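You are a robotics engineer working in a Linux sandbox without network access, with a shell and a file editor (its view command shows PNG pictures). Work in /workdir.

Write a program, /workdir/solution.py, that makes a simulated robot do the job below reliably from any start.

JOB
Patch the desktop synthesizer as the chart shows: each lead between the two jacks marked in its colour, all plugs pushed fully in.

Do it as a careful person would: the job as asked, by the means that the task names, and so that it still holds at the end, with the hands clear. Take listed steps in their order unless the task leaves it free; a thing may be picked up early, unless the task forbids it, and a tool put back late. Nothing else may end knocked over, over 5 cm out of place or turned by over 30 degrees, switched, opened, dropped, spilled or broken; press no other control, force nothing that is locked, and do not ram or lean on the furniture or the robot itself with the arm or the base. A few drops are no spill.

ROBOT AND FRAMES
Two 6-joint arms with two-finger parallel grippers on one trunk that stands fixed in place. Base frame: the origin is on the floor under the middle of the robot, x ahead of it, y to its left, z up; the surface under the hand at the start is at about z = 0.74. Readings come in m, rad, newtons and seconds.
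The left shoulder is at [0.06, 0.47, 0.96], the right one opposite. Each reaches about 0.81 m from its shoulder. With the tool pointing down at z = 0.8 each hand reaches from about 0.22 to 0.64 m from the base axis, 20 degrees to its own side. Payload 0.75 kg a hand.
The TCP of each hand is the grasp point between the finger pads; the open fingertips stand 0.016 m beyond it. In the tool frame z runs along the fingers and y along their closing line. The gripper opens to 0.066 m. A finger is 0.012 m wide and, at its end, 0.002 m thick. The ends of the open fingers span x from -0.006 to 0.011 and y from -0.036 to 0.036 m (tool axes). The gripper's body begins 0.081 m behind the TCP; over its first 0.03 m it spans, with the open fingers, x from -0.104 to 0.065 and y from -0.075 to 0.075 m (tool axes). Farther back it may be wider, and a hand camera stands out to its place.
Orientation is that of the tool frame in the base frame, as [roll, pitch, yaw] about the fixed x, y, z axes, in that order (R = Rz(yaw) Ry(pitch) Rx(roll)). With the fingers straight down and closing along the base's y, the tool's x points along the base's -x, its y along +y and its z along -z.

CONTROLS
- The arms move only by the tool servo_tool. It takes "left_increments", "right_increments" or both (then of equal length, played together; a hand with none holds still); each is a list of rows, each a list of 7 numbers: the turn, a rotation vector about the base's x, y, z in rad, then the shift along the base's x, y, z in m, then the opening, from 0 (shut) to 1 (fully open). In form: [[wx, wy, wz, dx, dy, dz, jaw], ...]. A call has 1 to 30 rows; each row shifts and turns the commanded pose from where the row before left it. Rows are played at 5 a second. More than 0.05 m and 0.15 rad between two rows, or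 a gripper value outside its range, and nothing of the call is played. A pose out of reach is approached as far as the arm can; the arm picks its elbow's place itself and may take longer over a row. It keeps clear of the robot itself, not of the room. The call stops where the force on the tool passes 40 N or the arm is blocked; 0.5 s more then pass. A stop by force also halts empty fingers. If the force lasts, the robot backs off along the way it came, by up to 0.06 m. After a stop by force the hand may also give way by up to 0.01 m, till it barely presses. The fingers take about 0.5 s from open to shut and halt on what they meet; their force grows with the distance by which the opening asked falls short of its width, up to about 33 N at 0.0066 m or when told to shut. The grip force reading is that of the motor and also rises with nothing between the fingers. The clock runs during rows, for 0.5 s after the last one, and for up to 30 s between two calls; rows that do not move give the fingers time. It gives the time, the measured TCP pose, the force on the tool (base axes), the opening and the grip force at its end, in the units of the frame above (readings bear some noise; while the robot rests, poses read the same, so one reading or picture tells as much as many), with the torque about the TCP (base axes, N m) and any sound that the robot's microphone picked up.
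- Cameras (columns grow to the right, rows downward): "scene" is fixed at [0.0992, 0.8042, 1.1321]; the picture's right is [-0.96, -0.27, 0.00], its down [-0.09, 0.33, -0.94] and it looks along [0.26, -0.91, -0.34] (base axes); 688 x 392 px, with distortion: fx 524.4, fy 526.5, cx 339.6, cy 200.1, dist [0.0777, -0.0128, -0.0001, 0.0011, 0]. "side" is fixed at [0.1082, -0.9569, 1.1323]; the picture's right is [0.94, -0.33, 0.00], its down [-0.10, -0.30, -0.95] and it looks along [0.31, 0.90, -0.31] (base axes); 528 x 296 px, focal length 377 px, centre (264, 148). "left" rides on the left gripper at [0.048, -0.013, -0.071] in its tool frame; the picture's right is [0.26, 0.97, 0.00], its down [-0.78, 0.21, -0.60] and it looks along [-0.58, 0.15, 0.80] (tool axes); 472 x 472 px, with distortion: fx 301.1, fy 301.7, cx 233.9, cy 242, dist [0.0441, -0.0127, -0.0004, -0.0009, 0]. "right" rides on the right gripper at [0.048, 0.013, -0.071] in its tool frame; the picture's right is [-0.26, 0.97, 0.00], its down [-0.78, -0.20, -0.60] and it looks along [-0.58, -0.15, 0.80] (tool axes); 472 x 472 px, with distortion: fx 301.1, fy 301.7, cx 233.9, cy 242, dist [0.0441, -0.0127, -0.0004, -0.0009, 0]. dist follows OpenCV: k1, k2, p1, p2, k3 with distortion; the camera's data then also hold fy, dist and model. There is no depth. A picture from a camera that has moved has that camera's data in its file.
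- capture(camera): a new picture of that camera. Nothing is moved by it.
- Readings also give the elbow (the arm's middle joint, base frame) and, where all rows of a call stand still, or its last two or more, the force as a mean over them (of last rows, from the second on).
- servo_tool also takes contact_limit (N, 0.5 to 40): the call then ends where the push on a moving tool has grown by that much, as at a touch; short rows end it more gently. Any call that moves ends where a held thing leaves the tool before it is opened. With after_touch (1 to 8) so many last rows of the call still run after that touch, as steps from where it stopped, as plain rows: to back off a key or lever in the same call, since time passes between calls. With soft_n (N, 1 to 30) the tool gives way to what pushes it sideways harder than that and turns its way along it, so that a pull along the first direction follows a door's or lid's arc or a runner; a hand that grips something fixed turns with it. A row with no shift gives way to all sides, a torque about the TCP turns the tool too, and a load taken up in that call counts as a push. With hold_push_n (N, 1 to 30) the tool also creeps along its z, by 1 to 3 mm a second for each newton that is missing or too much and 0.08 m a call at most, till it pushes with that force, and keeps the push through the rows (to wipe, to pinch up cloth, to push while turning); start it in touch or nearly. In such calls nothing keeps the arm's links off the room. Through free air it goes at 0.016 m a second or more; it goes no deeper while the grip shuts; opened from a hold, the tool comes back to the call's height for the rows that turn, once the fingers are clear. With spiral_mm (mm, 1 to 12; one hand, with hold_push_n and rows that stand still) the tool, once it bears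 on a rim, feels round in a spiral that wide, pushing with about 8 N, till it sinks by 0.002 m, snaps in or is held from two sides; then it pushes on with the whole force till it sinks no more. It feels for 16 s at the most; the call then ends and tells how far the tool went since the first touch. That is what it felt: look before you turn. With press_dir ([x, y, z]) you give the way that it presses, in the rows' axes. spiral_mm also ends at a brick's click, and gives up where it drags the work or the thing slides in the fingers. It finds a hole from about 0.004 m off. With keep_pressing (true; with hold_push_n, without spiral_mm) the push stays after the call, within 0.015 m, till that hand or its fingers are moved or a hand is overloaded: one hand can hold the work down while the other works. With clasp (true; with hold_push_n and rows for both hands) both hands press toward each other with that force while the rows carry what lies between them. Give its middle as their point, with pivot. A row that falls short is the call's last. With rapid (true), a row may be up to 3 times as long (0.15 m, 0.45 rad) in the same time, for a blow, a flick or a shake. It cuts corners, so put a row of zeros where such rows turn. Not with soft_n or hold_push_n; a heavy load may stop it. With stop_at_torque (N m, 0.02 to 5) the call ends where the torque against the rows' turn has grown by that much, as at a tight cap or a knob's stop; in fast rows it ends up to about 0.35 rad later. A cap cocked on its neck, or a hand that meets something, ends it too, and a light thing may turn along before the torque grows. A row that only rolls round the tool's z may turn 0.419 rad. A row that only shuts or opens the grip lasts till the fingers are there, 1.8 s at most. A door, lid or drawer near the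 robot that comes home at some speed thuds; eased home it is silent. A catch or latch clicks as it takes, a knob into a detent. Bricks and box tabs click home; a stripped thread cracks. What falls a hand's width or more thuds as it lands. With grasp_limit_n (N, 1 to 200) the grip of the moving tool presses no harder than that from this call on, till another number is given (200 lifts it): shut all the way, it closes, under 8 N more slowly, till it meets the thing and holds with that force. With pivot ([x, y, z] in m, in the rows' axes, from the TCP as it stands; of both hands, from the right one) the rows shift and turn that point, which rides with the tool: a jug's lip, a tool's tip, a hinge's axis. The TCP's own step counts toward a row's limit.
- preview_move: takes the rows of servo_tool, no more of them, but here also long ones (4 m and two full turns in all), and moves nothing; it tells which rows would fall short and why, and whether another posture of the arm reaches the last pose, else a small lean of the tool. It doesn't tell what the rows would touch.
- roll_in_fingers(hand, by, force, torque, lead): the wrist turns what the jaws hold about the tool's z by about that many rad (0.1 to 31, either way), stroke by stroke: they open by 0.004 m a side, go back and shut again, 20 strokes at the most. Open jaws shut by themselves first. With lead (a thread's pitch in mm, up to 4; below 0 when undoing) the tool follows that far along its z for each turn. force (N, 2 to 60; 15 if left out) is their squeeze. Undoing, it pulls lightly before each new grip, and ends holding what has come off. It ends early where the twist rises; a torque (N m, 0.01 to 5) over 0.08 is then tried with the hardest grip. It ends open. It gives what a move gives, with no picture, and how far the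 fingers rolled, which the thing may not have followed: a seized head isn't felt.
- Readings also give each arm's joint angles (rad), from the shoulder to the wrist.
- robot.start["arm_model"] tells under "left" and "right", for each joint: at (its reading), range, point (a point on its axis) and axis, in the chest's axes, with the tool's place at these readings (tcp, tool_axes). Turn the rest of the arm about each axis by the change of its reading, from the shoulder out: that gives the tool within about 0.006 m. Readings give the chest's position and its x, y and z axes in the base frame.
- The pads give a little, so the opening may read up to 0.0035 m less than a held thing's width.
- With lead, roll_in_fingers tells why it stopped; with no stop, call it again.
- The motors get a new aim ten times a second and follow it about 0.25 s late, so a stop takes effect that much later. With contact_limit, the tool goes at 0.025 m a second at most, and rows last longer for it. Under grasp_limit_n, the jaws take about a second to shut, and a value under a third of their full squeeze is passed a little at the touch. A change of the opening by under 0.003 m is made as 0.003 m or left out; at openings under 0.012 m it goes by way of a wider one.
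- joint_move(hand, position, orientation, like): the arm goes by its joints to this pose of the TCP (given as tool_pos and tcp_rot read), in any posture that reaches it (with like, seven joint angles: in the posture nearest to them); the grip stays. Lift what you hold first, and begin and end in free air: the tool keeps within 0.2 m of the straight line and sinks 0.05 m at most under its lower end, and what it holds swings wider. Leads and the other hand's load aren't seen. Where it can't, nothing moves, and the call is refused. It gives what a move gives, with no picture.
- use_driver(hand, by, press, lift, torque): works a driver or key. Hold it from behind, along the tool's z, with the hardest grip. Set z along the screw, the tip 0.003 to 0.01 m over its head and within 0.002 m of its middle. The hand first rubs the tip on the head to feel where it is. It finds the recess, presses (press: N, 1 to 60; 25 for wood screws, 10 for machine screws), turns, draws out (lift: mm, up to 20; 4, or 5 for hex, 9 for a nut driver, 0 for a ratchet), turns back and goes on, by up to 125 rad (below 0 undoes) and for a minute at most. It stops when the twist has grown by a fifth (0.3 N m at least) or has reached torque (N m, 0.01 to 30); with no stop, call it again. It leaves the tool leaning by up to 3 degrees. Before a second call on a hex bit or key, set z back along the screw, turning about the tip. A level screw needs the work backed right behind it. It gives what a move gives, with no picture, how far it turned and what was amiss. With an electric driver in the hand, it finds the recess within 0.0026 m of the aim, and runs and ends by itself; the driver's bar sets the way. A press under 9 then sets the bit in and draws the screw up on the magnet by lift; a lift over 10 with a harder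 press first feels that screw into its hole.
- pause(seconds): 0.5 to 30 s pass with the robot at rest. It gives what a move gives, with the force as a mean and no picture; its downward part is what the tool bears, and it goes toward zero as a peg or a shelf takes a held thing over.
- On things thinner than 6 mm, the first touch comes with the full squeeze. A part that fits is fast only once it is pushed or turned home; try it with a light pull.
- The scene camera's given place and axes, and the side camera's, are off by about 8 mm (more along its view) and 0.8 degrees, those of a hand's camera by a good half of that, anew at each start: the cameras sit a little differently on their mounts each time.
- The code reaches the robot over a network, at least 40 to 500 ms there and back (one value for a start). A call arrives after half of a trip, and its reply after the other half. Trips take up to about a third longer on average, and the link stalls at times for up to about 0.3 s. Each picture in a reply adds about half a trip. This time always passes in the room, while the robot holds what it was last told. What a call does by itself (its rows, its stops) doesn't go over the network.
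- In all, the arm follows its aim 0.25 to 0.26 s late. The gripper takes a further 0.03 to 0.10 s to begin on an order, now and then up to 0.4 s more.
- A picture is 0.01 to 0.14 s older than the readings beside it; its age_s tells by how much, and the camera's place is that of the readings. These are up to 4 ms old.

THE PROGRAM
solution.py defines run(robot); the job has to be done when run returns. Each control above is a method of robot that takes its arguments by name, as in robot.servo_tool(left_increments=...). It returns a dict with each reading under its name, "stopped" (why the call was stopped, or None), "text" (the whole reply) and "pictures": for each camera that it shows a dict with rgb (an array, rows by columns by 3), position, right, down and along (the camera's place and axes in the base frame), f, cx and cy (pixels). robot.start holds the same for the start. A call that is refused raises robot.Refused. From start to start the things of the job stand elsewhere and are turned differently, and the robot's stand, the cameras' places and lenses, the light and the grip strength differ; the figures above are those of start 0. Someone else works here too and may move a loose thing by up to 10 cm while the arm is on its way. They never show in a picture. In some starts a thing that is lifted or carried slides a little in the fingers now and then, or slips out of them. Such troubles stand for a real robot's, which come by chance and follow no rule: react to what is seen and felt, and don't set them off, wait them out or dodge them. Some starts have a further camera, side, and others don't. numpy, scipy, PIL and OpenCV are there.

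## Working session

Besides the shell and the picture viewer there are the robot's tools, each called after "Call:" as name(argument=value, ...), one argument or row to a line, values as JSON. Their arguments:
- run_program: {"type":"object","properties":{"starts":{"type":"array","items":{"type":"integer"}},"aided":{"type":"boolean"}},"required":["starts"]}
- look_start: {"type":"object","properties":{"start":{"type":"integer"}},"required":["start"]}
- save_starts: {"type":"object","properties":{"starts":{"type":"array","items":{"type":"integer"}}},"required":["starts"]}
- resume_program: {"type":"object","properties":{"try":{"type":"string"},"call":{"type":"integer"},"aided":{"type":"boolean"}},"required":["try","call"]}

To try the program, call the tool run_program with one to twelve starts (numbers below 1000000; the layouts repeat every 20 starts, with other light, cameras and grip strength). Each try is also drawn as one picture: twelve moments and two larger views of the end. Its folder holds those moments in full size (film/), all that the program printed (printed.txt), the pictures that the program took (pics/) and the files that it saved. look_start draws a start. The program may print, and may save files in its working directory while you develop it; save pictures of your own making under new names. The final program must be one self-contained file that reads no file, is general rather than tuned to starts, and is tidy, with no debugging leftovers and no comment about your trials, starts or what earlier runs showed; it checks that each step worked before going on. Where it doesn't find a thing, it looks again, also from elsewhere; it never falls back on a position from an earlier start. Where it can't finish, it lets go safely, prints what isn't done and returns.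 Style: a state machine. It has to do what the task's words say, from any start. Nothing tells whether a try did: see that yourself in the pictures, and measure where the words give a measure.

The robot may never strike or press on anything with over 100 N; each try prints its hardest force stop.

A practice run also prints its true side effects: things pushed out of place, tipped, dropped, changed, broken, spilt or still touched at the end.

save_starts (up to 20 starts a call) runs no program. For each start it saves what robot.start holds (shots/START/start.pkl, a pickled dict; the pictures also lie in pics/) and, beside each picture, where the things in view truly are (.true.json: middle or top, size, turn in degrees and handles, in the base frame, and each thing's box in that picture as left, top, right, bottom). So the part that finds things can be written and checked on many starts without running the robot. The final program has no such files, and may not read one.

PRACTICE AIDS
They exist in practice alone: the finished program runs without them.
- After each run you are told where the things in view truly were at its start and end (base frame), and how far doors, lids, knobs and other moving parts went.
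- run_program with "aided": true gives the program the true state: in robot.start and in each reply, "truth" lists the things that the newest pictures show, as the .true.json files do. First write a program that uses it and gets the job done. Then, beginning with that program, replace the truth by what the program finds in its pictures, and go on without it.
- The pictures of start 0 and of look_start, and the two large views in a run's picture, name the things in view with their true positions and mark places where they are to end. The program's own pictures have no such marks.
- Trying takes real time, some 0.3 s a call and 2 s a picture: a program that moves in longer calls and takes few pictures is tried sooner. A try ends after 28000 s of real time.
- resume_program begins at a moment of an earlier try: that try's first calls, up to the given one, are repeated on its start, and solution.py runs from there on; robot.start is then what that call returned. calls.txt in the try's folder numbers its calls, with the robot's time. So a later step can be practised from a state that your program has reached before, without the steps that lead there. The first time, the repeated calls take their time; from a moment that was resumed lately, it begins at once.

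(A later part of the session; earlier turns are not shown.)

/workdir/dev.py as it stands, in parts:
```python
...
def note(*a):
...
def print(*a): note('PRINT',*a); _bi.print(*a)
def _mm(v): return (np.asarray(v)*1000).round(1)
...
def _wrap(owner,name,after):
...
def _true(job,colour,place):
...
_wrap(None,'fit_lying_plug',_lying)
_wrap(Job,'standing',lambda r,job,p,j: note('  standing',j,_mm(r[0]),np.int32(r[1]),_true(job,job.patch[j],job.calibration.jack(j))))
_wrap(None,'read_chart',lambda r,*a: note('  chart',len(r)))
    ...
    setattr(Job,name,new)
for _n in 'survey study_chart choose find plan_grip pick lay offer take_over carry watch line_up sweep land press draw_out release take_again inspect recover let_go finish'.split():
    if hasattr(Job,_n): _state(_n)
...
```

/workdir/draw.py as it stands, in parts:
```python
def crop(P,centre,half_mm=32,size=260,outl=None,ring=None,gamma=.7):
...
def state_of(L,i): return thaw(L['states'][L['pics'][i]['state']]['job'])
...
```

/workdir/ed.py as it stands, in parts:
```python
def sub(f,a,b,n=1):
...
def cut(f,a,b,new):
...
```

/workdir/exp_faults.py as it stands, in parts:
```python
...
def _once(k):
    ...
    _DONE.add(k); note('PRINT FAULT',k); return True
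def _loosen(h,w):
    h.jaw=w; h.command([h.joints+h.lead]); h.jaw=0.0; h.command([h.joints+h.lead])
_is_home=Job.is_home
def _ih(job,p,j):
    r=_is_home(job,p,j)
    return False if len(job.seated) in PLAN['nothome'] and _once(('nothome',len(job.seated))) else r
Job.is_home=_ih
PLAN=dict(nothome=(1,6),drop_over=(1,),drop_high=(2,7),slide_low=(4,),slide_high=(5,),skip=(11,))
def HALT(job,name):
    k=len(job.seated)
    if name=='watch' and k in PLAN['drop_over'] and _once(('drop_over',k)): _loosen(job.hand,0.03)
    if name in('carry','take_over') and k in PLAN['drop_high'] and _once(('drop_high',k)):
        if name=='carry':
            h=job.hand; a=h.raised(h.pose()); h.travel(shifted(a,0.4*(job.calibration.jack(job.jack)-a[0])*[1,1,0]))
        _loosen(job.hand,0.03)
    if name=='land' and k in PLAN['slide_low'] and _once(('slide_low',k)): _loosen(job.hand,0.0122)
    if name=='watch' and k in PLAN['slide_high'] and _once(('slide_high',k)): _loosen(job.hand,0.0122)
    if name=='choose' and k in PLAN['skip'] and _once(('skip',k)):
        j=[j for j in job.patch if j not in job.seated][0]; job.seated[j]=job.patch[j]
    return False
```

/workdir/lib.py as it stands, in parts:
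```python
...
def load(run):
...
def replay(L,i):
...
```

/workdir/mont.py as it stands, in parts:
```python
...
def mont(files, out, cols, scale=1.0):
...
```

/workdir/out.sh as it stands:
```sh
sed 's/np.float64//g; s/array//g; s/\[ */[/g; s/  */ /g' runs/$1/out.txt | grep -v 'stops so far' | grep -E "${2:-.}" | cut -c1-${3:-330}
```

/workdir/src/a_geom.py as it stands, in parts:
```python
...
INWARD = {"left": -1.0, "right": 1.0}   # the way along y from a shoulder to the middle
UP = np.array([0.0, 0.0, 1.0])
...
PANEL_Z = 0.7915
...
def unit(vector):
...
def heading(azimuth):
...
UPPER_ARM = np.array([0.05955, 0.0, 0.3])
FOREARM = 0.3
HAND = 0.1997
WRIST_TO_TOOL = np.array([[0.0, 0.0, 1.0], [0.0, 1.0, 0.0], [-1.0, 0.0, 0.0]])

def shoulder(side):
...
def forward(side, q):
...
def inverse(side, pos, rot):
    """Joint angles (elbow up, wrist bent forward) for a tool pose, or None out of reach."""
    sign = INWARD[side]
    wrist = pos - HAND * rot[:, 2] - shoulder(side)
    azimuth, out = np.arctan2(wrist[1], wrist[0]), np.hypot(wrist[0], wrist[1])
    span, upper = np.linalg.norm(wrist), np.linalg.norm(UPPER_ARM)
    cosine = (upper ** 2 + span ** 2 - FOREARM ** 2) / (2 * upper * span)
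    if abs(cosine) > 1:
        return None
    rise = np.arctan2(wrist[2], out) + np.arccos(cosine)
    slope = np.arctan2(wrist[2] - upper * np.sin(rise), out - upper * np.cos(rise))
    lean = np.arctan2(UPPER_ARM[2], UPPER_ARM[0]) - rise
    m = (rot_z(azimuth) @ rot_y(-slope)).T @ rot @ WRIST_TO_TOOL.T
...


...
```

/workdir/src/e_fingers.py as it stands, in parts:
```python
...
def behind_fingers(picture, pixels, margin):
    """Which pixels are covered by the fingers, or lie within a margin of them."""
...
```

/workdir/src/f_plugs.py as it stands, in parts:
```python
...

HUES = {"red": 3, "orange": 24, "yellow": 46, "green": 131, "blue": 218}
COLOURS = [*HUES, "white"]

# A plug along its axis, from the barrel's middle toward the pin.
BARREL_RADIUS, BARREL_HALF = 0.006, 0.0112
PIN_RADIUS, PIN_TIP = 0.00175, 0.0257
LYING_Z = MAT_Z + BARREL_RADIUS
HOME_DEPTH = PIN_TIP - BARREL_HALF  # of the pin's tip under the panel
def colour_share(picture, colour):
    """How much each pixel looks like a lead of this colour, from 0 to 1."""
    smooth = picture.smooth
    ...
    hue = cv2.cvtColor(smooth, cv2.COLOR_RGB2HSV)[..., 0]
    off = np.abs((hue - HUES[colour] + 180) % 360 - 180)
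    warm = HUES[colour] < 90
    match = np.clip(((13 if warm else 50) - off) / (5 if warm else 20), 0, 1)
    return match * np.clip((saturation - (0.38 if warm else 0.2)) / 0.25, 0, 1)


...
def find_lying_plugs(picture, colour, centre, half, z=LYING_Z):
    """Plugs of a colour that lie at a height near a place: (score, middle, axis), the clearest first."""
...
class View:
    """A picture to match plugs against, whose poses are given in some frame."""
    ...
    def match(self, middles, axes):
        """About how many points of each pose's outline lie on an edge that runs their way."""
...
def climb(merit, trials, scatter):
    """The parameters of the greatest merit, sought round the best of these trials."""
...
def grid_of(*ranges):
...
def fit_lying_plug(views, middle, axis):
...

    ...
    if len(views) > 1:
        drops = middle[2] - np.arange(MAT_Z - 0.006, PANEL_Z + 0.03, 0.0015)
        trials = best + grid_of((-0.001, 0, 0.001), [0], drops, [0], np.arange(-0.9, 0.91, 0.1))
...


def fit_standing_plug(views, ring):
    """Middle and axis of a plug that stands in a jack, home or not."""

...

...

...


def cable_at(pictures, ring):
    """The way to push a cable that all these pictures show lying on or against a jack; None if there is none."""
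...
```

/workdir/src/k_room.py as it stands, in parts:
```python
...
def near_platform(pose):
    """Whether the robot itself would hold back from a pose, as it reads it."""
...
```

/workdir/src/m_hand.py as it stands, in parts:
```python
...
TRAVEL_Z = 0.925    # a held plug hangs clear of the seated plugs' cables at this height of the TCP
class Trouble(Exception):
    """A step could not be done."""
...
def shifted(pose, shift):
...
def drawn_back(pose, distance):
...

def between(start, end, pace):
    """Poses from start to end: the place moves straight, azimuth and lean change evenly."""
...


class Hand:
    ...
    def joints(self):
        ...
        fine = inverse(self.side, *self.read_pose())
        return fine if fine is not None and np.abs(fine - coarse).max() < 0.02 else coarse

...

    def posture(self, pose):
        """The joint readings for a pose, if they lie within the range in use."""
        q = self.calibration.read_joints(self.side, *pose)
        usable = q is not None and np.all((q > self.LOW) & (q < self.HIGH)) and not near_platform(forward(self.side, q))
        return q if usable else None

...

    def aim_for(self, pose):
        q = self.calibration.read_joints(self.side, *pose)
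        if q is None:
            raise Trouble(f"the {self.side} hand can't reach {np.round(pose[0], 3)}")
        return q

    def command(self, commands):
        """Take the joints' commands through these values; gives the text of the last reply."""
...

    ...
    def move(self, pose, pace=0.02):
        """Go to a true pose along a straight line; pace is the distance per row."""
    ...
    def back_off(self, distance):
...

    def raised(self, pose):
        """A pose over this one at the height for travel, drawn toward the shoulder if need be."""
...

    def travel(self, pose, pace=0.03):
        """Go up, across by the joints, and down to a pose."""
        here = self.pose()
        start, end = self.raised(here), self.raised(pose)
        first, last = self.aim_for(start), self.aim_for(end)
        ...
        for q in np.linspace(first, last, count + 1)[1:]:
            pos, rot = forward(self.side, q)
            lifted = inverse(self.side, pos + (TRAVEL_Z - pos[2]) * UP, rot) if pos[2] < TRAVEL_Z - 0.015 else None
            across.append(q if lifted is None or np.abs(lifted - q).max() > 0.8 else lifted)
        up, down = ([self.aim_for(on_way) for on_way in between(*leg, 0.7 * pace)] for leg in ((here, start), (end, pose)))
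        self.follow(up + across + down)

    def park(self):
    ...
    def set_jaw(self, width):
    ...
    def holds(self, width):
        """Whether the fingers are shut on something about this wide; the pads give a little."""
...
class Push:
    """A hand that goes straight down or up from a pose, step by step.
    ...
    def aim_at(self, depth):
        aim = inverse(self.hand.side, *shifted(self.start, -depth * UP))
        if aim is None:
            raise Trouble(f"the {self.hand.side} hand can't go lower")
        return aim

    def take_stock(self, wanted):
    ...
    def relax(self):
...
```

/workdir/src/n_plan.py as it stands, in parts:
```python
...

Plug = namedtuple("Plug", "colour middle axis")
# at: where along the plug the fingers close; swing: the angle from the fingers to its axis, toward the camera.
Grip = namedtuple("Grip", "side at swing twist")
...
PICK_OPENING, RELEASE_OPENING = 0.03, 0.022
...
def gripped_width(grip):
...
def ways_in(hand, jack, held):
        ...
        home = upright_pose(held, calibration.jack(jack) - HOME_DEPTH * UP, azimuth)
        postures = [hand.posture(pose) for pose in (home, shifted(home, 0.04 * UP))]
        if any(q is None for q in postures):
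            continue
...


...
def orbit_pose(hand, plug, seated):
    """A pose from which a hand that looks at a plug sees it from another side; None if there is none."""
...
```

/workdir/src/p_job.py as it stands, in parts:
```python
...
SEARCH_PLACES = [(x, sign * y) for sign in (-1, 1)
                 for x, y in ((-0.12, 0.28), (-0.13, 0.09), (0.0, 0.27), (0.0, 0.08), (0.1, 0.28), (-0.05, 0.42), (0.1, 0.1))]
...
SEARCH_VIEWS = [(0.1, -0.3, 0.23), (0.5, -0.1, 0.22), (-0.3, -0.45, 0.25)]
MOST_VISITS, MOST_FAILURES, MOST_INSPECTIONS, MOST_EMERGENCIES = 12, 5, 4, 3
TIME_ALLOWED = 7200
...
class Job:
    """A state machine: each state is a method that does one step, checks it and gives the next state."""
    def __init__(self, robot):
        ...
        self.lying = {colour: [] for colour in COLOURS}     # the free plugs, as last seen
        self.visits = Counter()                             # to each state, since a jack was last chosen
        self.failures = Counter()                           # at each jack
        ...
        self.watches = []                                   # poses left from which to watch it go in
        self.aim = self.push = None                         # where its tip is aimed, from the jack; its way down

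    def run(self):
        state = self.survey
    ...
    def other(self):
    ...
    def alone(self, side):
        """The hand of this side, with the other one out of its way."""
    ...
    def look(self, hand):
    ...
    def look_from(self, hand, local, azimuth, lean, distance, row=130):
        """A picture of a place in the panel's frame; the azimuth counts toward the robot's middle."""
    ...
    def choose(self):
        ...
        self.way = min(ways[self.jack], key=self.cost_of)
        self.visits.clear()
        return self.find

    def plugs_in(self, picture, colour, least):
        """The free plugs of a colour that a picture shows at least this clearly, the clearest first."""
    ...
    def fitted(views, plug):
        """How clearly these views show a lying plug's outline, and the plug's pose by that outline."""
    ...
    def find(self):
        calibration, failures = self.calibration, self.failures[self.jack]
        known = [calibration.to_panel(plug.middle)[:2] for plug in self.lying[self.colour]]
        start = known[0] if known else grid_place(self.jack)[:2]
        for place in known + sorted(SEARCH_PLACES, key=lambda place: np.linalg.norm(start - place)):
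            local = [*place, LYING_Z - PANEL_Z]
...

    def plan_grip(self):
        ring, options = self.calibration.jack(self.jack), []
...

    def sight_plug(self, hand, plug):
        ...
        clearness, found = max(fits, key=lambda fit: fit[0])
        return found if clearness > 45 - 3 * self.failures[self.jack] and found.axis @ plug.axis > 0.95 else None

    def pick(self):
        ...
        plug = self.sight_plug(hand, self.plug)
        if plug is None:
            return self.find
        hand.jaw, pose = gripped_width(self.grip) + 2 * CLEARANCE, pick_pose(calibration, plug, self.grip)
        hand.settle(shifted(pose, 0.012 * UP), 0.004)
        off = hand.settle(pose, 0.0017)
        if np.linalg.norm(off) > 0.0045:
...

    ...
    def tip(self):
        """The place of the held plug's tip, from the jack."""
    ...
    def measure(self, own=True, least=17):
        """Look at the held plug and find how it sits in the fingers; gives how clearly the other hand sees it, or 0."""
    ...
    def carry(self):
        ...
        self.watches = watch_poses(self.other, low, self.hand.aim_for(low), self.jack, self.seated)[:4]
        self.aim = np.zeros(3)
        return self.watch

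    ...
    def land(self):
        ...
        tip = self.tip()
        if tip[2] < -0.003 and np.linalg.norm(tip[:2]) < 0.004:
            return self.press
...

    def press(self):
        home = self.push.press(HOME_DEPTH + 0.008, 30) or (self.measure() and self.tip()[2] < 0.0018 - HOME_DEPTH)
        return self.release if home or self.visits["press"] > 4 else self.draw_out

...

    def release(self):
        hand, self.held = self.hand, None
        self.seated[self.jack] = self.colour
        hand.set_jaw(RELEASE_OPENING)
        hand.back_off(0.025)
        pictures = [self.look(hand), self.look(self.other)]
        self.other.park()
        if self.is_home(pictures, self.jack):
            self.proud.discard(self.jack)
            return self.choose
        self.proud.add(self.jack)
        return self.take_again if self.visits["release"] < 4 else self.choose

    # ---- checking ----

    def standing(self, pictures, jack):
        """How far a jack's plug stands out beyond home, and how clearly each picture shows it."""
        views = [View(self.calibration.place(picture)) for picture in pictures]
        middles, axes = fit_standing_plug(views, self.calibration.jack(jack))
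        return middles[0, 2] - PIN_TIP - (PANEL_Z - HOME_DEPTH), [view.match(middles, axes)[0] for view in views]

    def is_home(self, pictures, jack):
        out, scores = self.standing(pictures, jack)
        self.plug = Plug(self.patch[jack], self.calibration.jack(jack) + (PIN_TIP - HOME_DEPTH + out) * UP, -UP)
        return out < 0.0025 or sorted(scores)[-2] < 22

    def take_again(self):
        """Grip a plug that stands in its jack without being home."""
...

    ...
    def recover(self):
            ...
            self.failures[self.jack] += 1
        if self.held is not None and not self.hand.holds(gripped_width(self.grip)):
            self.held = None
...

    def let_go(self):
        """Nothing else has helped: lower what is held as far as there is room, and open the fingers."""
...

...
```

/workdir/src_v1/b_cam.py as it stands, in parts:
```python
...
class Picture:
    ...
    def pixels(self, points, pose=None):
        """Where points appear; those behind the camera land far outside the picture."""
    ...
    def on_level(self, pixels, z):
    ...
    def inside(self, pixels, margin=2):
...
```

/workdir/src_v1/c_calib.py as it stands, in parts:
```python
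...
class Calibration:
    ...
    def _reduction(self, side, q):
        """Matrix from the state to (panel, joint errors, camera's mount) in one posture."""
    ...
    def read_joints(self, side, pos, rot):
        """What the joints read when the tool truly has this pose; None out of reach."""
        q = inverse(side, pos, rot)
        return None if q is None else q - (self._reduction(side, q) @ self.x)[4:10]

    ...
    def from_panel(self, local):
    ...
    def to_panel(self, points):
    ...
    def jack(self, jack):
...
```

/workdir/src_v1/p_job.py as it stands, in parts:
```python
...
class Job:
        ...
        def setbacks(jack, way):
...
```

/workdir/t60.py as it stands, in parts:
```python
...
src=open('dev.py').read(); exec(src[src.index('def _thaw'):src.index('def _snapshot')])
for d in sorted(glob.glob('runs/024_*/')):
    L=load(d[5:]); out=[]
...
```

View /workdir/v/a.png

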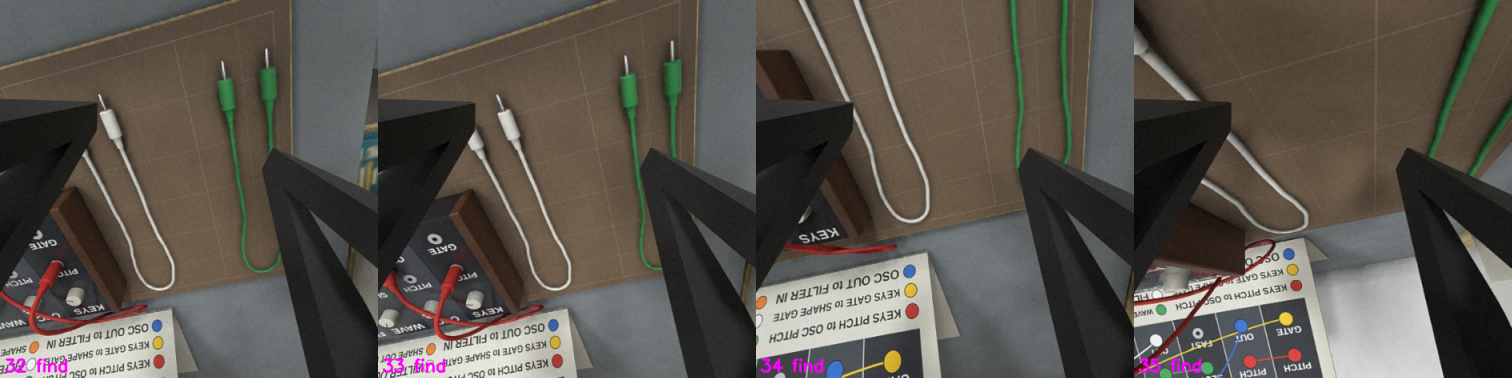

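```bash
cd /workdir && sh out.sh 025_start40 . 150 | awk '/^\[(7[0-9][0-9]|8[0-2][0-9]|6[7-9][0-9]) /' | grep -v -E 'recover' | head -30;  sh out.sh 025_start53 . 150 | awk '/^\[(58[0-9]|59[0-9]|6[0-9][0-9]|70[0-9]) /' | grep -v -E 'recover|PRINT' | head -40; python3 - <<'E'
from lib import *
ims=[]
for run,P,rng in (('025_start40/',[0.337,-0.056,0.799],range(177,270)),('025_start53/',None,(180,181,185,188,191,201))):
    L=load(run); n=0
    for i in rng:
        cal,p=replay(L,i)
        if P is None: c=p.on_level([[236,130]],PANEL_Z)[0]
        else:
            c=np.array(P); px=p.pixels(c)
            if not p.inside(px,30) or behind_fingers(p,px,5) or n>=6 or (i<205 and n>=3): continue
        n+=1; im=crop(p,c,55,250,gamma=.8); cv2.putText(im,f"{run[-3:]}{i} {L['pics'][i]['tag']}",(2,12),0,.45,(255,0,255),1); ims.append(im)
mont(ims,'v/a.png',6,1.0)
E
```

```text
[675 p205] PRINT Trouble: no free yellow plug was found
[677 p205] #139 find yellow (0, 2) right az0.5 t1180
[697 p214] lying [43, 37] [104. -50. -9.] yaw148 dip-55 moved [21.1 4.5 -18.3] err[108. 35. -19.] Tdip90
[697 p214] lying [43, 37] [104. -50. -9.] yaw148 dip-55 moved [21.1 4.5 -18.3] err[108. 35. -19.] Tdip90
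[697 p214] lying [52, 30] [80. 5. 4.] yaw14 dip39 moved [2.3 -2.6 -0.1] err[84. 89. -6.] Tdip90
[697 p214] #141 pick right at0.021 sw-2.15 tw0.0 for left az-0.4
[700 p215] lying [19] [95. -48. -5.] yaw48 dip2 moved [-8.4 1.3 4.4] err[100. 36. -15.] Tdip90
[700 p215] #142 find yellow (0, 2) left az-0.4 t1223
[713 p220] lying [42, 25] [71. -104. 20.] yaw-92 dip5 moved [-11.2 9.1 8. ] err[78. -20. 10.] Tdip90
[724 p225] lying [33, 48] [99. -49. -2.] yaw133 dip-52 moved [16.6 6.2 -11.3] err[104. 36. -11.] Tdip90
[724 p225] lying [36, 47] [74. 9. 4.] yaw65 dip49 moved [-2.7 0.6 1. ] err[77. 92. -5.] Tdip90
[724 p225] lying [36, 47] [74. 9. 4.] yaw65 dip49 moved [-2.7 0.6 1. ] err[77. 92. -5.] Tdip90
[724 p225] #144 pick right at-0.005 sw0.86 tw0.12 for right az0.5
[726 p226] lying [24] [78. 9. 3.] yaw-16 dip10 moved [4. 0.6 -1.3] err[81. 93. -7.] Tdip90
[726 p226] #145 find yellow (0, 2) right az0.5 t1281
[736 p231] lying [42, 0] [102. -38. -36.] yaw96 dip-0 moved [-0.4 0.2 1.6] err[107. 46. -45.] Tdip90
[746 p236] lying [39, 32] [100. -55. -7.] yaw107 dip-48 moved [19.6 1.9 -18.2] err[105. 30. -17.] Tdip90
[746 p236] lying [39, 32] [100. -55. -7.] yaw107 dip-48 moved [19.6 1.9 -18.2] err[105. 30. -17.] Tdip90
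[746 p236] lying [40, 31] [100. -54. -7.] yaw104 dip-46 moved [20.3 4.6 -16.4] err[105. 30. -17.] Tdip90
[765 p244] PRINT Trouble: no free yellow plug was found
[767 p244] #148 find yellow (0, 2) right az0.5 t1349
[784 p251] #150 pick right at0.021 sw1.85 tw0.0 for left az-0.4
[786 p252] lying [19] [131. -50. -37.] yaw-87 dip5 moved [2.5 1. 1.4] err[136. 35. -47.] Tdip90
[786 p252] #151 find yellow (0, 2) left az-0.4 t1385
[797 p256] lying [37, 26] [128. 60. -51.] yaw-178 dip-15 moved [18.1 7.2 -13.2] err[182. 22. -60.] Tdip21
[803 p259] lying [37, 24] [83. -87. 5.] yaw-104 dip-1 moved [4.2 -4.7 -5. ] err[89. -3. -5.] Tdip90
[829 p269] PRINT Trouble: no free yellow plug was found
[581 p177] meas 3+3+ [[17, 17], [15, 13]] 4 tip [4.6 2.5 16.3] tilt [-2.2 -0.1] held 66.7 [-1.2 1.9 0. ] 
[582 p177] push 0.1/1(0.7,0.1) 0.9/2(1.3,0.3) 2.4/3(1.4,1.6) 2.9/3(1.1,1.4) 3.2/4(1.4,0.9) 4.2/5(1.9,1.2) 4.5/6(2.0,0.9) 6.9/6(1.2,2.0)
[586 p177] #117 find blue (1, 2) right az0.2 t954
[591 p179] lying [57, 24] [-39. 80. 8.] yaw44 dip-63 moved [-1.9 -1.5 4. ] 
[591 p179] #119 pick right at0.021 sw-2.15 tw0.0 for left az-0.3
[593 p180] lying [35] [-39. 81. 9.] yaw51 dip-62 moved [0.2 0.9 0.4] 
[593 p180] lying [34] [-39. 82. 7.] yaw51 dip-62 moved [-1.6 -1.2 -1.3] 
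[593 p180] #120 find blue (1, 2) left az-0.3 t972
[598 p182] lying [52, 11] [-38. 76. 6.] yaw158 dip2 moved [-1.1 0. 1.4] 
[598 p182] lying [59, 58] [19. -37. 10.] yaw-74 dip17 moved [-2.9 -10.9 1.3] 
[598 p182] lying [59, 58] [19. -37. 10.] yaw-74 dip17 moved [-2.9 -10.9 1.3] 
[598 p182] #122 pick right at-0.005 sw-1.25 tw0.0 for right az0.2
[604 p182] #127 let_go 
[606 p182] #129 find blue (1, 2) right az0.2 t997
[619 p188] lying [41, 16] [-35. 80. -5.] yaw-160 dip1 moved [3.9 0.7 -9.6] 
[619 p188] lying [39, 19] [101. 40. -30.] yaw-42 dip17 moved [-8. 0.3 9.1] 
[619 p188] lying [39, 19] [101. 40. -30.] yaw-41 dip17 moved [-8. 0.3 9. ] 
[625 p191] lying [40, 30] [44. 47. 28.] yaw-42 dip20 moved [-15.7 1.2 25.4] 
[629 p193] lying [52, 20] [-34. 76. 2.] yaw165 dip6 moved [2.3 -0.8 -2.2] 
[629 p193] lying [53, 34] [12. -17. 14.] yaw-56 dip31 moved [-8. 7.3 8.5] 
[629 p193] lying [53, 34] [12. -17. 14.] yaw-57 dip30 moved [-8.5 7.6 9.1] 
[629 p193] #131 pick left at0.021 sw1.85 tw0.0 for right az0.2
[632 p194] lying [30] [-33. 76. 3.] yaw173 dip6 moved [0.7 0.6 0.6] 
[632 p194] #132 find blue (1, 2) right az0.2 t1042
[637 p196] lying [52, 10] [-38. 78. 8.] yaw172 dip0 moved [-1.4 0.8 2.8] 
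[637 p196] lying [59, 27] [92. -29. -36.] yaw-31 dip40 moved [-3.3 2.3 2.9] 
[637 p196] lying [59, 27] [92. -29. -36.] yaw-31 dip40 moved [-3.3 2.3 2.9] 
[637 p196] #134 pick left at0.021 sw-1.85 tw0.0 for right az0.2
[641 p197] lying [25] [-39. 78. 8.] yaw-11 dip-0 moved [-1.5 0.3 0. ] 
[641 p197] #135 find blue (1, 2) right az0.2 t1066
[647 p199] lying [54, 11] [-37. 78. 8.] yaw172 dip2 moved [-1.3 0.6 2.8] 
[647 p199] lying [43, 16] [94. -21. -24.] yaw-0 dip1 moved [-10.5 7.2 11.5] 
[647 p199] lying [43, 16] [94. -21. -24.] yaw-0 dip1 moved [-10.5 7.2 11.5] 
[647 p199] #137 pick left at0.021 sw-1.85 tw0.0 for right az0.2
[651 p200] lying [27] [-40. 76. 8.] yaw-19 dip-2 moved [-2.2 -2.1 0.1] 
[651 p200] lying [28] [-51. 76. 8.] yaw178 dip1 moved [-2.2 -0.5 0.3] 
[651 p200] lying [29] [-51. 76. 8.] yaw178 dip1 moved [-2.2 -1.3 0.3] 
[651 p200] lying [29] [-39. 76. 8.] yaw-18 dip-2 moved [-2.4 0.8 -0.1] 
[651 p200] #138 find blue (1, 2) right az0.2 t1095
[657 p202] lying [49, 10] [-37. 78. 7.] yaw173 dip0 moved [-0.7 0.6 1.7] 
```

View /workdir/v/a.png

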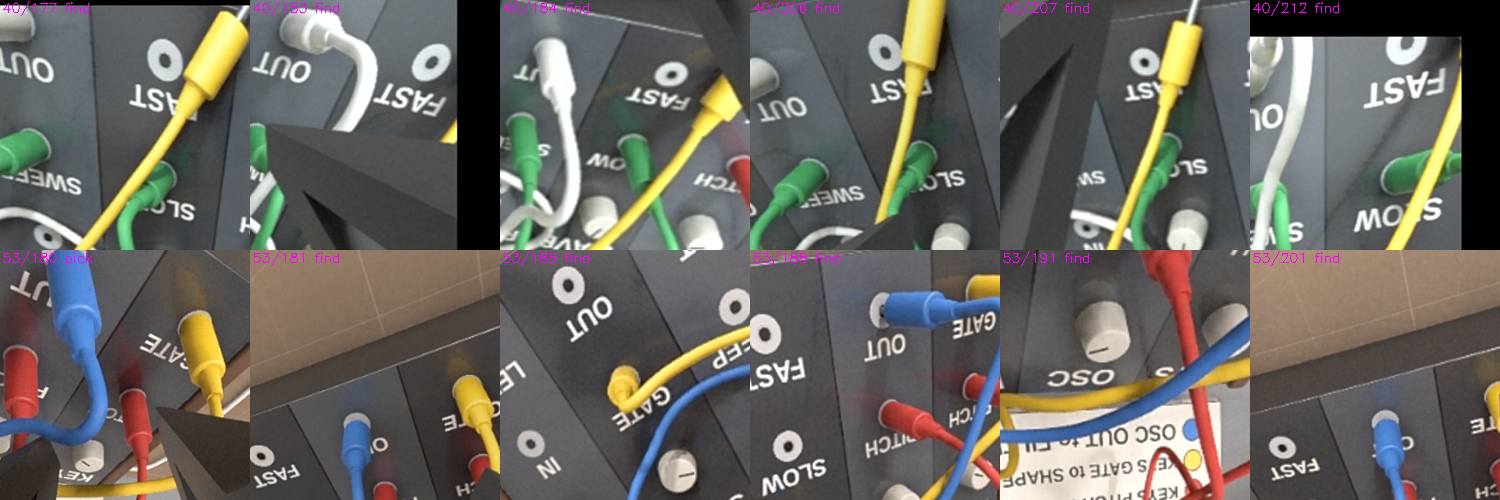

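```bash
cd /workdir && cat > t61.py <<'E'
from lib import *
L=load('025_start40/')
for i in (177,206,207):
    cal,p=replay(L,i); near=p.on_level([p.centre-[0,90]],LYING_Z)[0]
    for z in (LYING_Z,PANEL_Z+.006,PANEL_Z+.03,PANEL_Z+.055):
        for lk,m,a in find_lying_plugs(p,'yellow',near,0.2,z):
            c,pl=Job.fitted([View(p)],Plug('yellow',m,a)); print(i,round(z,3),round(lk,2),(cal.to_panel(m)*1000).round(),round(c))
for d in sorted(glob.glob('runs/024_*/')+glob.glob('runs/025_*/')):
    L=load(d[5:]); I=[i for i,p in enumerate(L['pics']) if p['tag']=='inspect'][-4:]
    if not I: continue
    cal=replay(L,I[-1])[0]; V=[View(replay(L,i)[1]) for i in I]; J=state_of(L,I[0]); out=[]
    for j in J['patch']:
        m,a=fit_standing_plug(V,cal.jack(j)); s=sorted(int(v.match(m,a)[0]) for v in V)
        out.append(f"{(m[0,2]-PIN_TIP-(PANEL_Z-HOME_DEPTH))*1000:.1f}/{s[-2]}")
    print(d[5:],' '.join(out),flush=True)
E
python3 t61.py
```

```text
177 0.755 0.77 [135. -89. -36.] 20
177 0.755 0.68 [-27.  31. -36.] 33
177 0.755 0.68 [-27.  31. -36.] 33
177 0.755 0.68 [-27.  31. -36.] 33
177 0.755 0.68 [-27.  31. -36.] 33
177 0.755 0.66 [142. -69. -36.] 33
177 0.755 0.66 [142. -69. -36.] 33
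177 0.755 0.62 [131. -80. -36.] 30
177 0.755 0.62 [-42.  45. -36.] 44
177 0.755 0.59 [-41.  44. -36.] 47
177 0.755 0.58 [ 89. -40. -36.] 21
177 0.755 0.57 [ 80. -33. -36.] 20
177 0.755 0.53 [117. -74. -36.] 27
177 0.755 0.53 [117. -74. -36.] 27
177 0.797 0.71 [ 94. -58.   6.] 21
177 0.797 0.71 [ 94. -58.   6.] 22
177 0.797 0.68 [ 97. -56.   6.] 19
177 0.822 0.65 [ 71. -38.  30.] 25
177 0.847 0.56 [ 47. -16.  55.] 25
206 0.755 0.71 [-25.  22. -36.] 38
206 0.755 0.71 [-25.  21. -36.] 38
206 0.755 0.68 [-43.  38. -36.] 40
206 0.797 0.64 [-34.  36.   6.] 41
206 0.797 0.54 [180. 173.   6.] 34
206 0.847 0.63 [204. 149.  55.] 20
207 0.755 0.7 [-31.  39. -36.] 32
207 0.755 0.7 [-31.  39. -36.] 32
207 0.755 0.64 [-19.  34. -36.] 33
207 0.755 0.64 [-19.  34. -36.] 33
207 0.755 0.64 [-19.  33. -36.] 31
207 0.822 0.61 [ 69. -30.  30.] 33
024_start40/ 0.8/21 1.6/43 0.2/46 1.2/53 -0.3/44 0.2/27 -0.0/52 -1.0/45 -1.1/34 -0.5/26 3.1/40 -1.1/17
024_start41/ 6.9/19 -0.3/46 0.3/40 -1.1/48 -1.4/43 -1.2/41 -0.0/51 -0.4/56 1.1/27 -1.0/48 -1.3/42 -1.9/43
024_start43/ 3.5/9 0.5/39 1.6/38 0.3/36 -0.3/45 -2.0/36 0.6/58 2.0/31 -1.7/40 -1.6/25 0.1/34 -2.6/37
024_start46/ 2.3/15 2.2/41 0.3/48 0.2/49 -0.8/34 0.6/50 -0.2/36 0.2/57 0.8/60 0.2/48 -0.0/42 -0.6/45
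024_start49/ -1.1/7 2.8/45 0.4/42 1.6/48 -2.4/31 -1.9/37 -0.4/42 -0.9/49 -1.5/55 0.5/56 -1.5/47 -0.8/43
024_start50/ 0.8/18 1.9/57 -0.0/36 0.8/54 -1.2/47 -1.5/42 1.0/59 0.6/36 -0.7/46 1.0/44 -0.4/41 -1.2/50
024_start51/ -0.3/24 1.4/30 1.3/43 -0.1/40 2.6/38 0.3/47 0.1/33 -0.7/45 -1.4/50 -1.5/37 -0.8/10 1.7/49
024_start53/ 1.0/20 -0.0/41 1.2/41 -0.1/38 0.2/36 0.5/56 0.5/53 -0.0/58 0.4/42 0.2/44 2.7/55 1.3/39
024_start55/ -0.3/37 -0.8/48 3.2/40 -0.9/36 2.8/43 -1.6/35 1.5/67 0.0/55 0.0/57 2.0/54 -0.0/17 -0.2/45
024_start58/ -1.8/8 1.1/54 -1.5/35 -1.5/51 -1.2/41 -0.5/43 -0.2/55 -1.3/35 -2.3/43 -1.3/51 -0.8/37 -1.3/46
024_start59/ -2.0/10 0.3/49 -1.8/34 -0.8/46 -1.4/40 -1.1/40 -0.1/50 -0.9/45 -0.6/51 -0.6/52 -1.1/43 -0.5/17
025_start40/ -1.2/45 -2.0/9 -0.3/50 -0.9/55 -0.7/37 -2.5/43 -1.8/54 -1.8/45 -1.7/47 -1.3/23 -1.8/44 -2.0/15
025_start43/ 3.0/37 -1.3/37 -1.8/36 -2.2/31 -1.3/40 -1.7/40 -0.7/41 -1.7/38 2.6/39 -1.1/26 -1.6/39 -2.8/41
025_start45/ 1.5/20 0.1/46 -0.1/27 -1.2/52 1.9/43 0.3/42 0.1/50 0.2/46 2.3/54 2.4/55 2.4/44 -1.1/39
025_start51/ -2.8/24 0.8/43 -0.1/41 -0.5/34 0.2/47 0.5/36 2.4/40 -1.0/44 -0.2/40 -0.2/18 1.7/38 1.5/39
025_start53/ -1.4/29 -1.7/41 -1.2/18 -0.8/44 -1.3/41 -0.4/52 -1.3/39 -0.9/59 -0.3/43 -0.8/17 0.9/53 -0.2/52
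025_start55/ 0.1/22 0.3/51 3.1/44 -0.3/52 0.5/46 -0.3/45 0.3/59 0.9/59 0.3/54 1.5/56 2.2/26 -0.3/43
```

```bash
cd /workdir && cat > t62.py <<'E'
from lib import *
L=load('025_start40/'); ims=[]
for i in (177,207):
    cal,p=replay(L,i); s=colour_share(p,'yellow')
    ims+=[np.uint8(p.rgb[...,::-1]).copy(),np.dstack([np.uint8(255*s)]*3)]
    px=p.pixels(cal.from_panel([-0.034,0.036,0.006])).astype(int); print(px,[tuple(p.smooth[px[1],px[0]+d].astype(int)) for d in range(-12,13,3)])
mont(ims,'v/a.png',4,.7)
E
python3 t62.py | sed 's/np.int64//g'
```

```text
[165  65] [((64), (65), (68)), ((60), (61), (63)), ((63), (57), (45)), ((204), (179), (70)), ((254), (232), (79)), ((254), (234), (85)), ((242), (209), (67)), ((204), (166), (39)), ((191), (155), (28))]
[179 285] [((111), (114), (115)), ((93), (95), (95)), ((104), (103), (96)), ((152), (130), (46)), ((239), (212), (63)), ((250), (231), (78)), ((250), (226), (72)), ((233), (197), (57)), ((147), (121), (48))]
```

View /workdir/v/a.png

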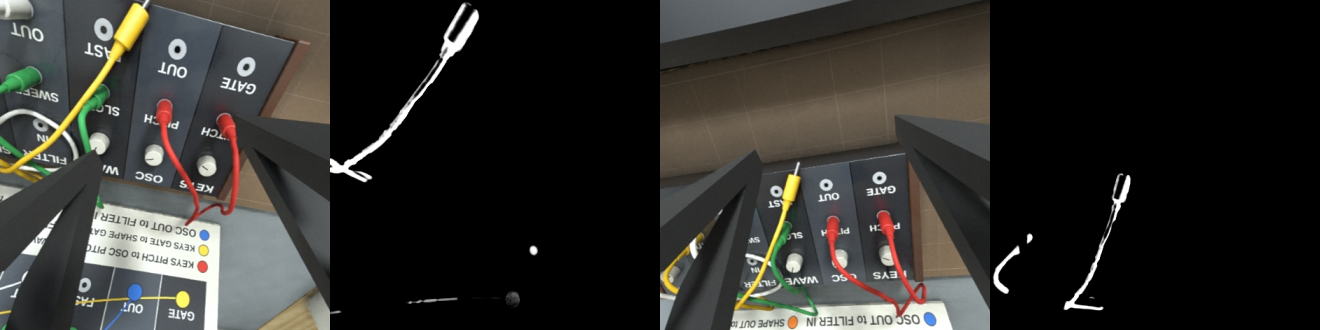

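```bash
cd /workdir && cat > t62.py <<'E'
from lib import *
L=load('025_start40/')
cal,p=replay(L,177); s=colour_share(p,'yellow')
for r in (25,35,45):
    c=np.arange(168,204,3); print(p.smooth[r,c].astype(int).tolist()); print(s[r,c].round(1), cv2.cvtColor(p.smooth,cv2.COLOR_RGB2HSV)[r,c,0].round())
E
python3 t62.py
```

```text
[[65, 67, 69], [60, 60, 63], [58, 56, 57], [108, 94, 44], [248, 226, 85], [254, 242, 93], [254, 248, 112], [254, 254, 141], [254, 254, 152], [254, 254, 141], [254, 248, 117], [253, 234, 88]]
[0.  0.  0.  0.6 1.  0.7 0.2 0.  0.  0.  0.2 1. ] [203. 235. 337.  47.  52.  55.  58.  60.  60.  60.  57.  53.]
[[59, 58, 58], [103, 88, 41], [241, 214, 73], [254, 240, 89], [253, 248, 111], [254, 254, 142], [254, 254, 151], [254, 253, 136], [254, 246, 112], [254, 233, 85], [252, 218, 61], [235, 195, 43]]
[0.  0.7 1.  0.9 0.2 0.  0.  0.  0.3 1.  1.  1. ] [348.  45.  50.  55.  58.  60.  60.  59.  56.  52.  49.  48.]
[[247, 225, 88], [254, 241, 91], [254, 249, 111], [254, 253, 136], [253, 254, 145], [253, 250, 128], [254, 244, 108], [254, 232, 83], [250, 215, 58], [229, 191, 41], [178, 144, 34], [95, 75, 31]]
[0.9 0.7 0.2 0.  0.  0.  0.4 1.  1.  1.  1.  0.9] [52. 55. 58. 60. 60. 59. 56. 52. 49. 48. 46. 41.]
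```

```bash
cd /workdir && cp -r src src_024 && python3 - <<'E'
from ed import *
# colours
sub('src/f_plugs.py','''HUES = {"red": 3, "orange": 24, "yellow": 46, "green": 131, "blue": 218}''',
'''HUES = {"red": (3, 8), "orange": (24, 8), "yellow": (51, 13), "green": (131, 30), "blue": (218, 30)}  # middle and range''')
sub('src/f_plugs.py','''    off = np.abs((hue - HUES[colour] + 180) % 360 - 180)
    warm = HUES[colour] < 90
    match = np.clip(((13 if warm else 50) - off) / (5 if warm else 20), 0, 1)
''','''    middle, span = HUES[colour]
    beyond, warm = np.abs((hue - middle + 180) % 360 - 180) - span, middle < 90
    match = np.clip(1 - beyond / (5 if warm else 20), 0, 1)
''')
sub('src/f_plugs.py','PANEL_Z + 0.03, 0.0015)','PANEL_Z + 0.045, 0.0015)')
# reach
cut('src/a_geom.py','''    """Joint angles (elbow up, wrist bent forward) for a tool pose''','''    rise = np.arctan2''','''    """Joint angles (elbow up, wrist bent forward) for a tool pose; out of reach, for the nearest one."""
    sign = INWARD[side]
    wrist = pos - HAND * rot[:, 2] - shoulder(side)
    span, upper = np.clip(np.linalg.norm(wrist), *WRIST_RANGE), np.linalg.norm(UPPER_ARM)
    wrist = span * unit(wrist)
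    azimuth, out = np.arctan2(wrist[1], wrist[0]), np.hypot(wrist[0], wrist[1])
    cosine = (upper ** 2 + span ** 2 - FOREARM ** 2) / (2 * upper * span)
''')
sub('src/a_geom.py','''WRIST_TO_TOOL =''','''WRIST_RANGE = 0.12, 0.6     # from the shoulder; with a straighter elbow, friction would read as a great force
WRIST_TO_TOOL =''')
sub('src/c_calib.py','''        """What the joints read when the tool truly has this pose; None out of reach."""
        q = inverse(side, pos, rot)
        return None if q is None else q - (self._reduction(side, q) @ self.x)[4:10]''','''        """What the joints read when the tool truly has this pose."""
        q = inverse(side, pos, rot)
        return q - (self._reduction(side, q) @ self.x)[4:10]''')
sub('src/m_hand.py','return fine if fine is not None and np.abs(fine - coarse).max() < 0.02 else coarse','return fine if np.abs(fine - coarse).max() < 0.02 else coarse')
sub('src/m_hand.py','''        q = self.calibration.read_joints(self.side, *pose)
        usable = q is not None and np.all(''','''        q = self.aim_for(pose)
        usable = np.all(''')
cut('src/m_hand.py','''    def aim_for(self, pose):''','''    def command(self''','')
sub('src/m_hand.py','''    def posture(self, pose):''','''    def aim_for(self, pose):
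        return self.calibration.read_joints(self.side, *pose)

    def posture(self, pose):''')
cut('src/m_hand.py','''    def raised(self, pose):''','''    def travel(self''','')
sub('src/m_hand.py','''def between(start, end, pace):''','''def raised(pose):
    return shifted(pose, max(TRAVEL_Z - pose[0][2], 0) * UP)


def between(start, end, pace):''')
sub('src/m_hand.py','start, end = self.raised(here), self.raised(pose)','start, end = raised(here), raised(pose)')
sub('src/m_hand.py','''            pos, rot = forward(self.side, q)
            lifted = inverse(self.side, pos + (TRAVEL_Z - pos[2]) * UP, rot) if pos[2] < TRAVEL_Z - 0.015 else None
            across.append(q if lifted is None or np.abs(lifted - q).max() > 0.8 else lifted)
''','''            on_way = forward(self.side, q)
            lifted = inverse(self.side, *raised(on_way))
            across.append(lifted if on_way[0][2] < TRAVEL_Z - 0.015 and np.abs(lifted - q).max() < 0.8 else q)
''')
sub('src/m_hand.py','''        aim = inverse(self.hand.side, *shifted(self.start, -depth * UP))
        if aim is None:
            raise Trouble(f"the {self.hand.side} hand can't go lower")
        return aim
''','''        return inverse(self.hand.side, *shifted(self.start, -depth * UP))
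''')
sub('src/n_plan.py','''for pose in (home, shifted(home, 0.04 * UP))]
        if any(q is None for q in postures):''','''for pose in (home, shifted(home, 0.04 * UP))]
        if any(q is None for q in postures) or near_platform(drawn_back(home, 0.025)):''')
# finding
cut('src/p_job.py','''        for place in known + sorted(SEARCH_PLACES''','''    def plan_grip(self):''','''        fits = []
        for place in known + sorted(SEARCH_PLACES, key=lambda place: np.linalg.norm(start - place)):
            fits = sorted(fits + self.search(place), key=lambda fit: -fit[0])
            if fits and fits[0][0] > CLEAR:
                break
        least = CLEAR if fits and fits[0][0] > CLEAR else CLEAR - 3 * self.failures[self.jack]
        self.lying[self.colour] = [plug for clearness, plug in fits if clearness > least][:2]
        if not self.lying[self.colour]:
            raise Trouble(f"no free {self.colour} plug was found")
        return self.plan_grip

    def search(self, place):
        """Look for free plugs round a place in the panel's frame, from two sides: (clearness, plug)."""
        calibration, failures, local = self.calibration, self.failures[self.jack], [*place, LYING_Z - PANEL_Z]
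        y = calibration.from_panel(local)[1]
        hand = self.alone(self.way.side if abs(y) < 0.15 else "left" if y > 0 else "right")
        pictures = [self.look_from(hand, local, *SEARCH_VIEWS[failures % len(SEARCH_VIEWS)])]
        plugs = self.plugs_in(pictures[0], self.colour, 32 - 2 * failures)[:3]
        pose = orbit_pose(hand, plugs[0], self.seated) if plugs else None
        if pose is not None:
            hand.move(pose, pace=0.03)
            pictures.append(self.look(hand))
        views = [View(calibration.place(picture)) for picture in pictures]
        return [(clearness - 10 * sum(np.linalg.norm(plug.middle - other) < 0.02 for other in self.doubted), plug)
                for clearness, plug in (self.fitted(views, plug) for plug in plugs)]

''')
sub('src/p_job.py','''        calibration, failures = self.calibration, self.failures[self.jack]
        known = [calibration.to_panel(plug.middle)[:2] for plug in self.lying[self.colour]]''','''        known = [self.calibration.to_panel(plug.middle)[:2] for plug in self.lying[self.colour]]''')
sub('src/p_job.py','''MOST_VISITS, MOST_FAILURES''','''CLEAR = 48                              # so many points of a lying plug's outline show when it is seen well
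MOST_VISITS, MOST_FAILURES''')
sub('src/p_job.py','''clearness > 45 - 3 * self.failures[self.jack] and''','''clearness > CLEAR - 3 - 3 * self.failures[self.jack] and''')
sub('src/p_job.py','''        if plug is None:
            return self.find
''','''        if plug is None:
            self.doubted.append(self.plug.middle)
            hand.setbacks.append(hand.joints)
            return self.find
''')
sub('src/p_job.py','''        self.visits = Counter() ''','''        self.doubted = []                                   # places where a closer look showed no plug
        self.visits = Counter() ''')
sub('src/p_job.py','''        self.visits.clear()
''','''        self.visits, self.doubted = Counter(), []
''')
# landing and pressing
sub('src/p_job.py','''        if tip[2] < -0.003 and np.linalg.norm(tip[:2]) < 0.004:''','''        if min(-tip[2], self.push.depth) > 0.003 and np.linalg.norm(tip[:2]) < 0.004:''')
sub('src/p_job.py','''        home = self.push.press(HOME_DEPTH + 0.008, 30) or (self.measure() and self.tip()[2] < 0.0018 - HOME_DEPTH)
''','''        self.snapped = self.push.press(HOME_DEPTH + 0.008, 30)
        home = self.snapped or (self.measure() and min(-self.tip()[2], self.push.depth) > HOME_DEPTH - 0.0018)
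''')
sub('src/p_job.py','''        self.aim = self.push = None                         # where its tip is aimed, from the jack; its way down
''','''        self.aim = self.push = None                         # where its tip is aimed, from the jack; its way down
        self.snapped = False                                # whether it was heard to snap in
''')
sub('src/p_job.py','''        self.aim = np.zeros(3)
''','''        self.aim, self.snapped = np.zeros(3), False
''')
cut('src/p_job.py','''    def release(self):''','''    def take_again(self):''','''    def release(self):
        hand, self.held = self.hand, None
        self.seated[self.jack] = self.colour
        hand.set_jaw(RELEASE_OPENING)
        hand.back_off(0.025)
        return self.check

    # ---- checking ----

    def check(self):
        """See from two sides whether the plug stands in its jack with its barrel down on the ring."""
        pictures, ring = [self.look(self.hand), self.look(self.other)], self.calibration.jack(self.jack)
        self.other.park()
        self.plug, clearness = standing_plug([View(self.calibration.place(picture)) for picture in pictures], self.colour, ring)
        self.proud.discard(self.jack)
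        if clearness < 22 and not self.snapped:
            del self.seated[self.jack]
            self.lying[self.colour].insert(0, Plug(self.colour, ring, heading(0.0)))
            raise Trouble(f"the {self.colour} plug did not stay in its jack")
        if clearness < 22 or self.plug.middle[2] < PANEL_Z + BARREL_HALF + 0.0025:
            return self.choose
        self.proud.add(self.jack)
        return self.take_again if self.visits["check"] < 4 else self.choose

''')
cut('src/f_plugs.py','''def fit_standing_plug(views, ring):''','''def cable_at(''','''def standing_plug(views, colour, ring):
    """The plug that stands in a jack, home or not, and how clearly the worst of the views shows it."""

    def poses(x):
        return ring + x, np.broadcast_to(-UP, x.shape)

    def merit(x):
        return sum(view.match(*poses(x)) for view in views) - 0.5 * ((x[:, :2] / 0.0005) ** 2).sum(axis=1)

    aside = (-0.0006, 0, 0.0006)
    fit = poses(climb(merit, grid_of(aside, aside, np.arange(BARREL_HALF - 0.001, PIN_TIP, 0.0005)), (0.0002,) * 3))
    return Plug(colour, fit[0][0], -UP), min(view.match(*fit)[0] for view in views)


''')
sub('src/n_plan.py','''Plug = namedtuple("Plug", "colour middle axis")
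''','')
sub('src/f_plugs.py','''# A plug along its axis,''','''Plug = namedtuple("Plug", "colour middle axis")
# A plug along its axis,''')
cut('src/p_job.py','''        if self.held is not None and not self.hand.holds(gripped_width(self.grip)):''','''    def let_go(self):''','''        at_jack = self.held is not None and np.linalg.norm(self.tip() + 0.006 * UP) < 0.011
        if self.held is not None and not self.hand.holds(gripped_width(self.grip)):
            if at_jack:
                return self.release
            self.lying[self.colour].insert(0, Plug(self.colour, self.hand.pose()[0], heading(0.0)))
            self.held = None
        for hand in self.hands.values():
            if not hand.parked:
                hand.setbacks.append(hand.joints)
                if self.held is None or hand is not self.hand:
                    with suppress(*self.troubles):
                        hand.set_jaw(max(hand.jaw, RELEASE_OPENING))
                        hand.back_off(0.03)
        return self.choose if self.held is None else self.draw_out if at_jack and self.tip()[2] < -0.001 else self.lay

''')
# dev
sub('dev.py',"""_wrap(Job,'standing',lambda r,job,p,j: note('  standing',j,_mm(r[0]),np.int32(r[1]),_true(job,job.patch[j],job.calibration.jack(j))))""",
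"""_wrap(None,'standing_plug',lambda r,V,c,ring: note('  standing',_JOB[0].jack,_mm(r[0].middle[2]-PANEL_Z-BARREL_HALF),int(r[1]),_true(_JOB[0],c,ring)))""")
sub('dev.py',"release take_again","release check take_again")
sub('exp_faults.py',"""_is_home=Job.is_home
def _ih(job,p,j):
    r=_is_home(job,p,j)
    return False if len(job.seated) in PLAN['nothome'] and _once(('nothome',len(job.seated))) else r
Job.is_home=_ih
""","""_press=Push.press
def _pr(p,depth,force):
    k=len(_JOB[0].seated)
    if k in PLAN['half'] and _once(('half',k)): p.relax(); _loosen(p.hand,0.03,False); raise Trouble('fault')
    return _press(p,depth,force)
Push.press=_pr
""")
sub('exp_faults.py',"""def _loosen(h,w):
    h.jaw=w; h.command([h.joints+h.lead]); h.jaw=0.0; h.command([h.joints+h.lead])""","""def _loosen(h,w,shut=True):
    h.jaw=w; h.command([h.joints+h.lead])
    if shut: h.jaw=0.0; h.command([h.joints+h.lead])""")
sub('exp_faults.py',"PLAN=dict(nothome=(1,6),drop_over=(1,),drop_high=(2,7),slide_low=(4,),slide_high=(5,),skip=(11,))","PLAN=dict(half=(0,6),drop_over=(3,),drop_high=(4,9),slide_low=(7,),slide_high=(),skip=())")
sub('exp_faults.py',"a=h.raised(h.pose())","a=raised(h.pose())")
E
sed -n '/def find(self)/,/def plan_grip/p' src/p_job.py; cp exp_faults.py exp.py; sh mk.sh; python3 -c "import solution"; rm -f out.txt; grep -n "is None" src/*.py | cut -c1-150
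```

```text
    def find(self):
        known = [self.calibration.to_panel(plug.middle)[:2] for plug in self.lying[self.colour]]
        start = known[0] if known else grid_place(self.jack)[:2]
        fits = []
        for place in known + sorted(SEARCH_PLACES, key=lambda place: np.linalg.norm(start - place)):
            fits = sorted(fits + self.search(place), key=lambda fit: -fit[0])
            if fits and fits[0][0] > CLEAR:
                break
        least = CLEAR if fits and fits[0][0] > CLEAR else CLEAR - 3 * self.failures[self.jack]
        self.lying[self.colour] = [plug for clearness, plug in fits if clearness > least][:2]
        if not self.lying[self.colour]:
            raise Trouble(f"no free {self.colour} plug was found")
        return self.plan_grip

    def search(self, place):
        """Look for free plugs round a place in the panel's frame, from two sides: (clearness, plug)."""
        calibration, failures, local = self.calibration, self.failures[self.jack], [*place, LYING_Z - PANEL_Z]
        y = calibration.from_panel(local)[1]
        hand = self.alone(self.way.side if abs(y) < 0.15 else "left" if y > 0 else "right")
        pictures = [self.look_from(hand, local, *SEARCH_VIEWS[failures % len(SEARCH_VIEWS)])]
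        plugs = self.plugs_in(pictures[0], self.colour, 32 - 2 * failures)[:3]
        pose = orbit_pose(hand, plugs[0], self.seated) if plugs else None
        if pose is not None:
            hand.move(pose, pace=0.03)
            pictures.append(self.look(hand))
        views = [View(calibration.place(picture)) for picture in pictures]
        return [(clearness - 10 * sum(np.linalg.norm(plug.middle - other) < 0.02 for other in self.doubted), plug)
                for clearness, plug in (self.fitted(views, plug) for plug in plugs)]

    def plan_grip(self):
src/b_cam.py:81:    x = np.array(prior if start is None else start, float)
src/c_calib.py:66:        if errors is None:
src/d_panel.py:110:    return [] if matched is None else measure_rings(calibration, picture, *matched)
src/n_plan.py:35:    closing = turn(roll * axis) @ (np.sign(grip.swing) * unit(np.cross(axis, UP)) if level is None else level)
src/n_plan.py:51:    if q is None or hand.posture(shifted(pose, 0.03 * UP)) is None:
src/n_plan.py:96:        if any(q is None for q in postures) or near_platform(drawn_back(home, 0.025)):
src/n_plan.py:182:        if q is None or placed(BODY_POINTS, pose)[:, 2].min() < TRAVEL_Z - 0.03:
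src/n_plan.py:202:    if best is None:
src/n_plan.py:219:    if best[1] is None:
src/n_plan.py:251:        if q is None:
src/p_job.py:233:        if plug is None:
src/p_job.py:305:            if not seen or taker.posture(target()) is None or taking_gaps(self.held, grip, roll)[1] < 0.015:
src/p_job.py:367:            if self.measure() > (26 if self.swing_seen is None else 0):
src/p_job.py:369:        if not self.views and self.swing_seen is None:
src/p_job.py:502:                if self.held is None or hand is not self.hand:
src/p_job.py:506:        return self.choose if self.held is None else self.draw_out if at_jack and self.tip()[2] < -0.001 else self.lay
```

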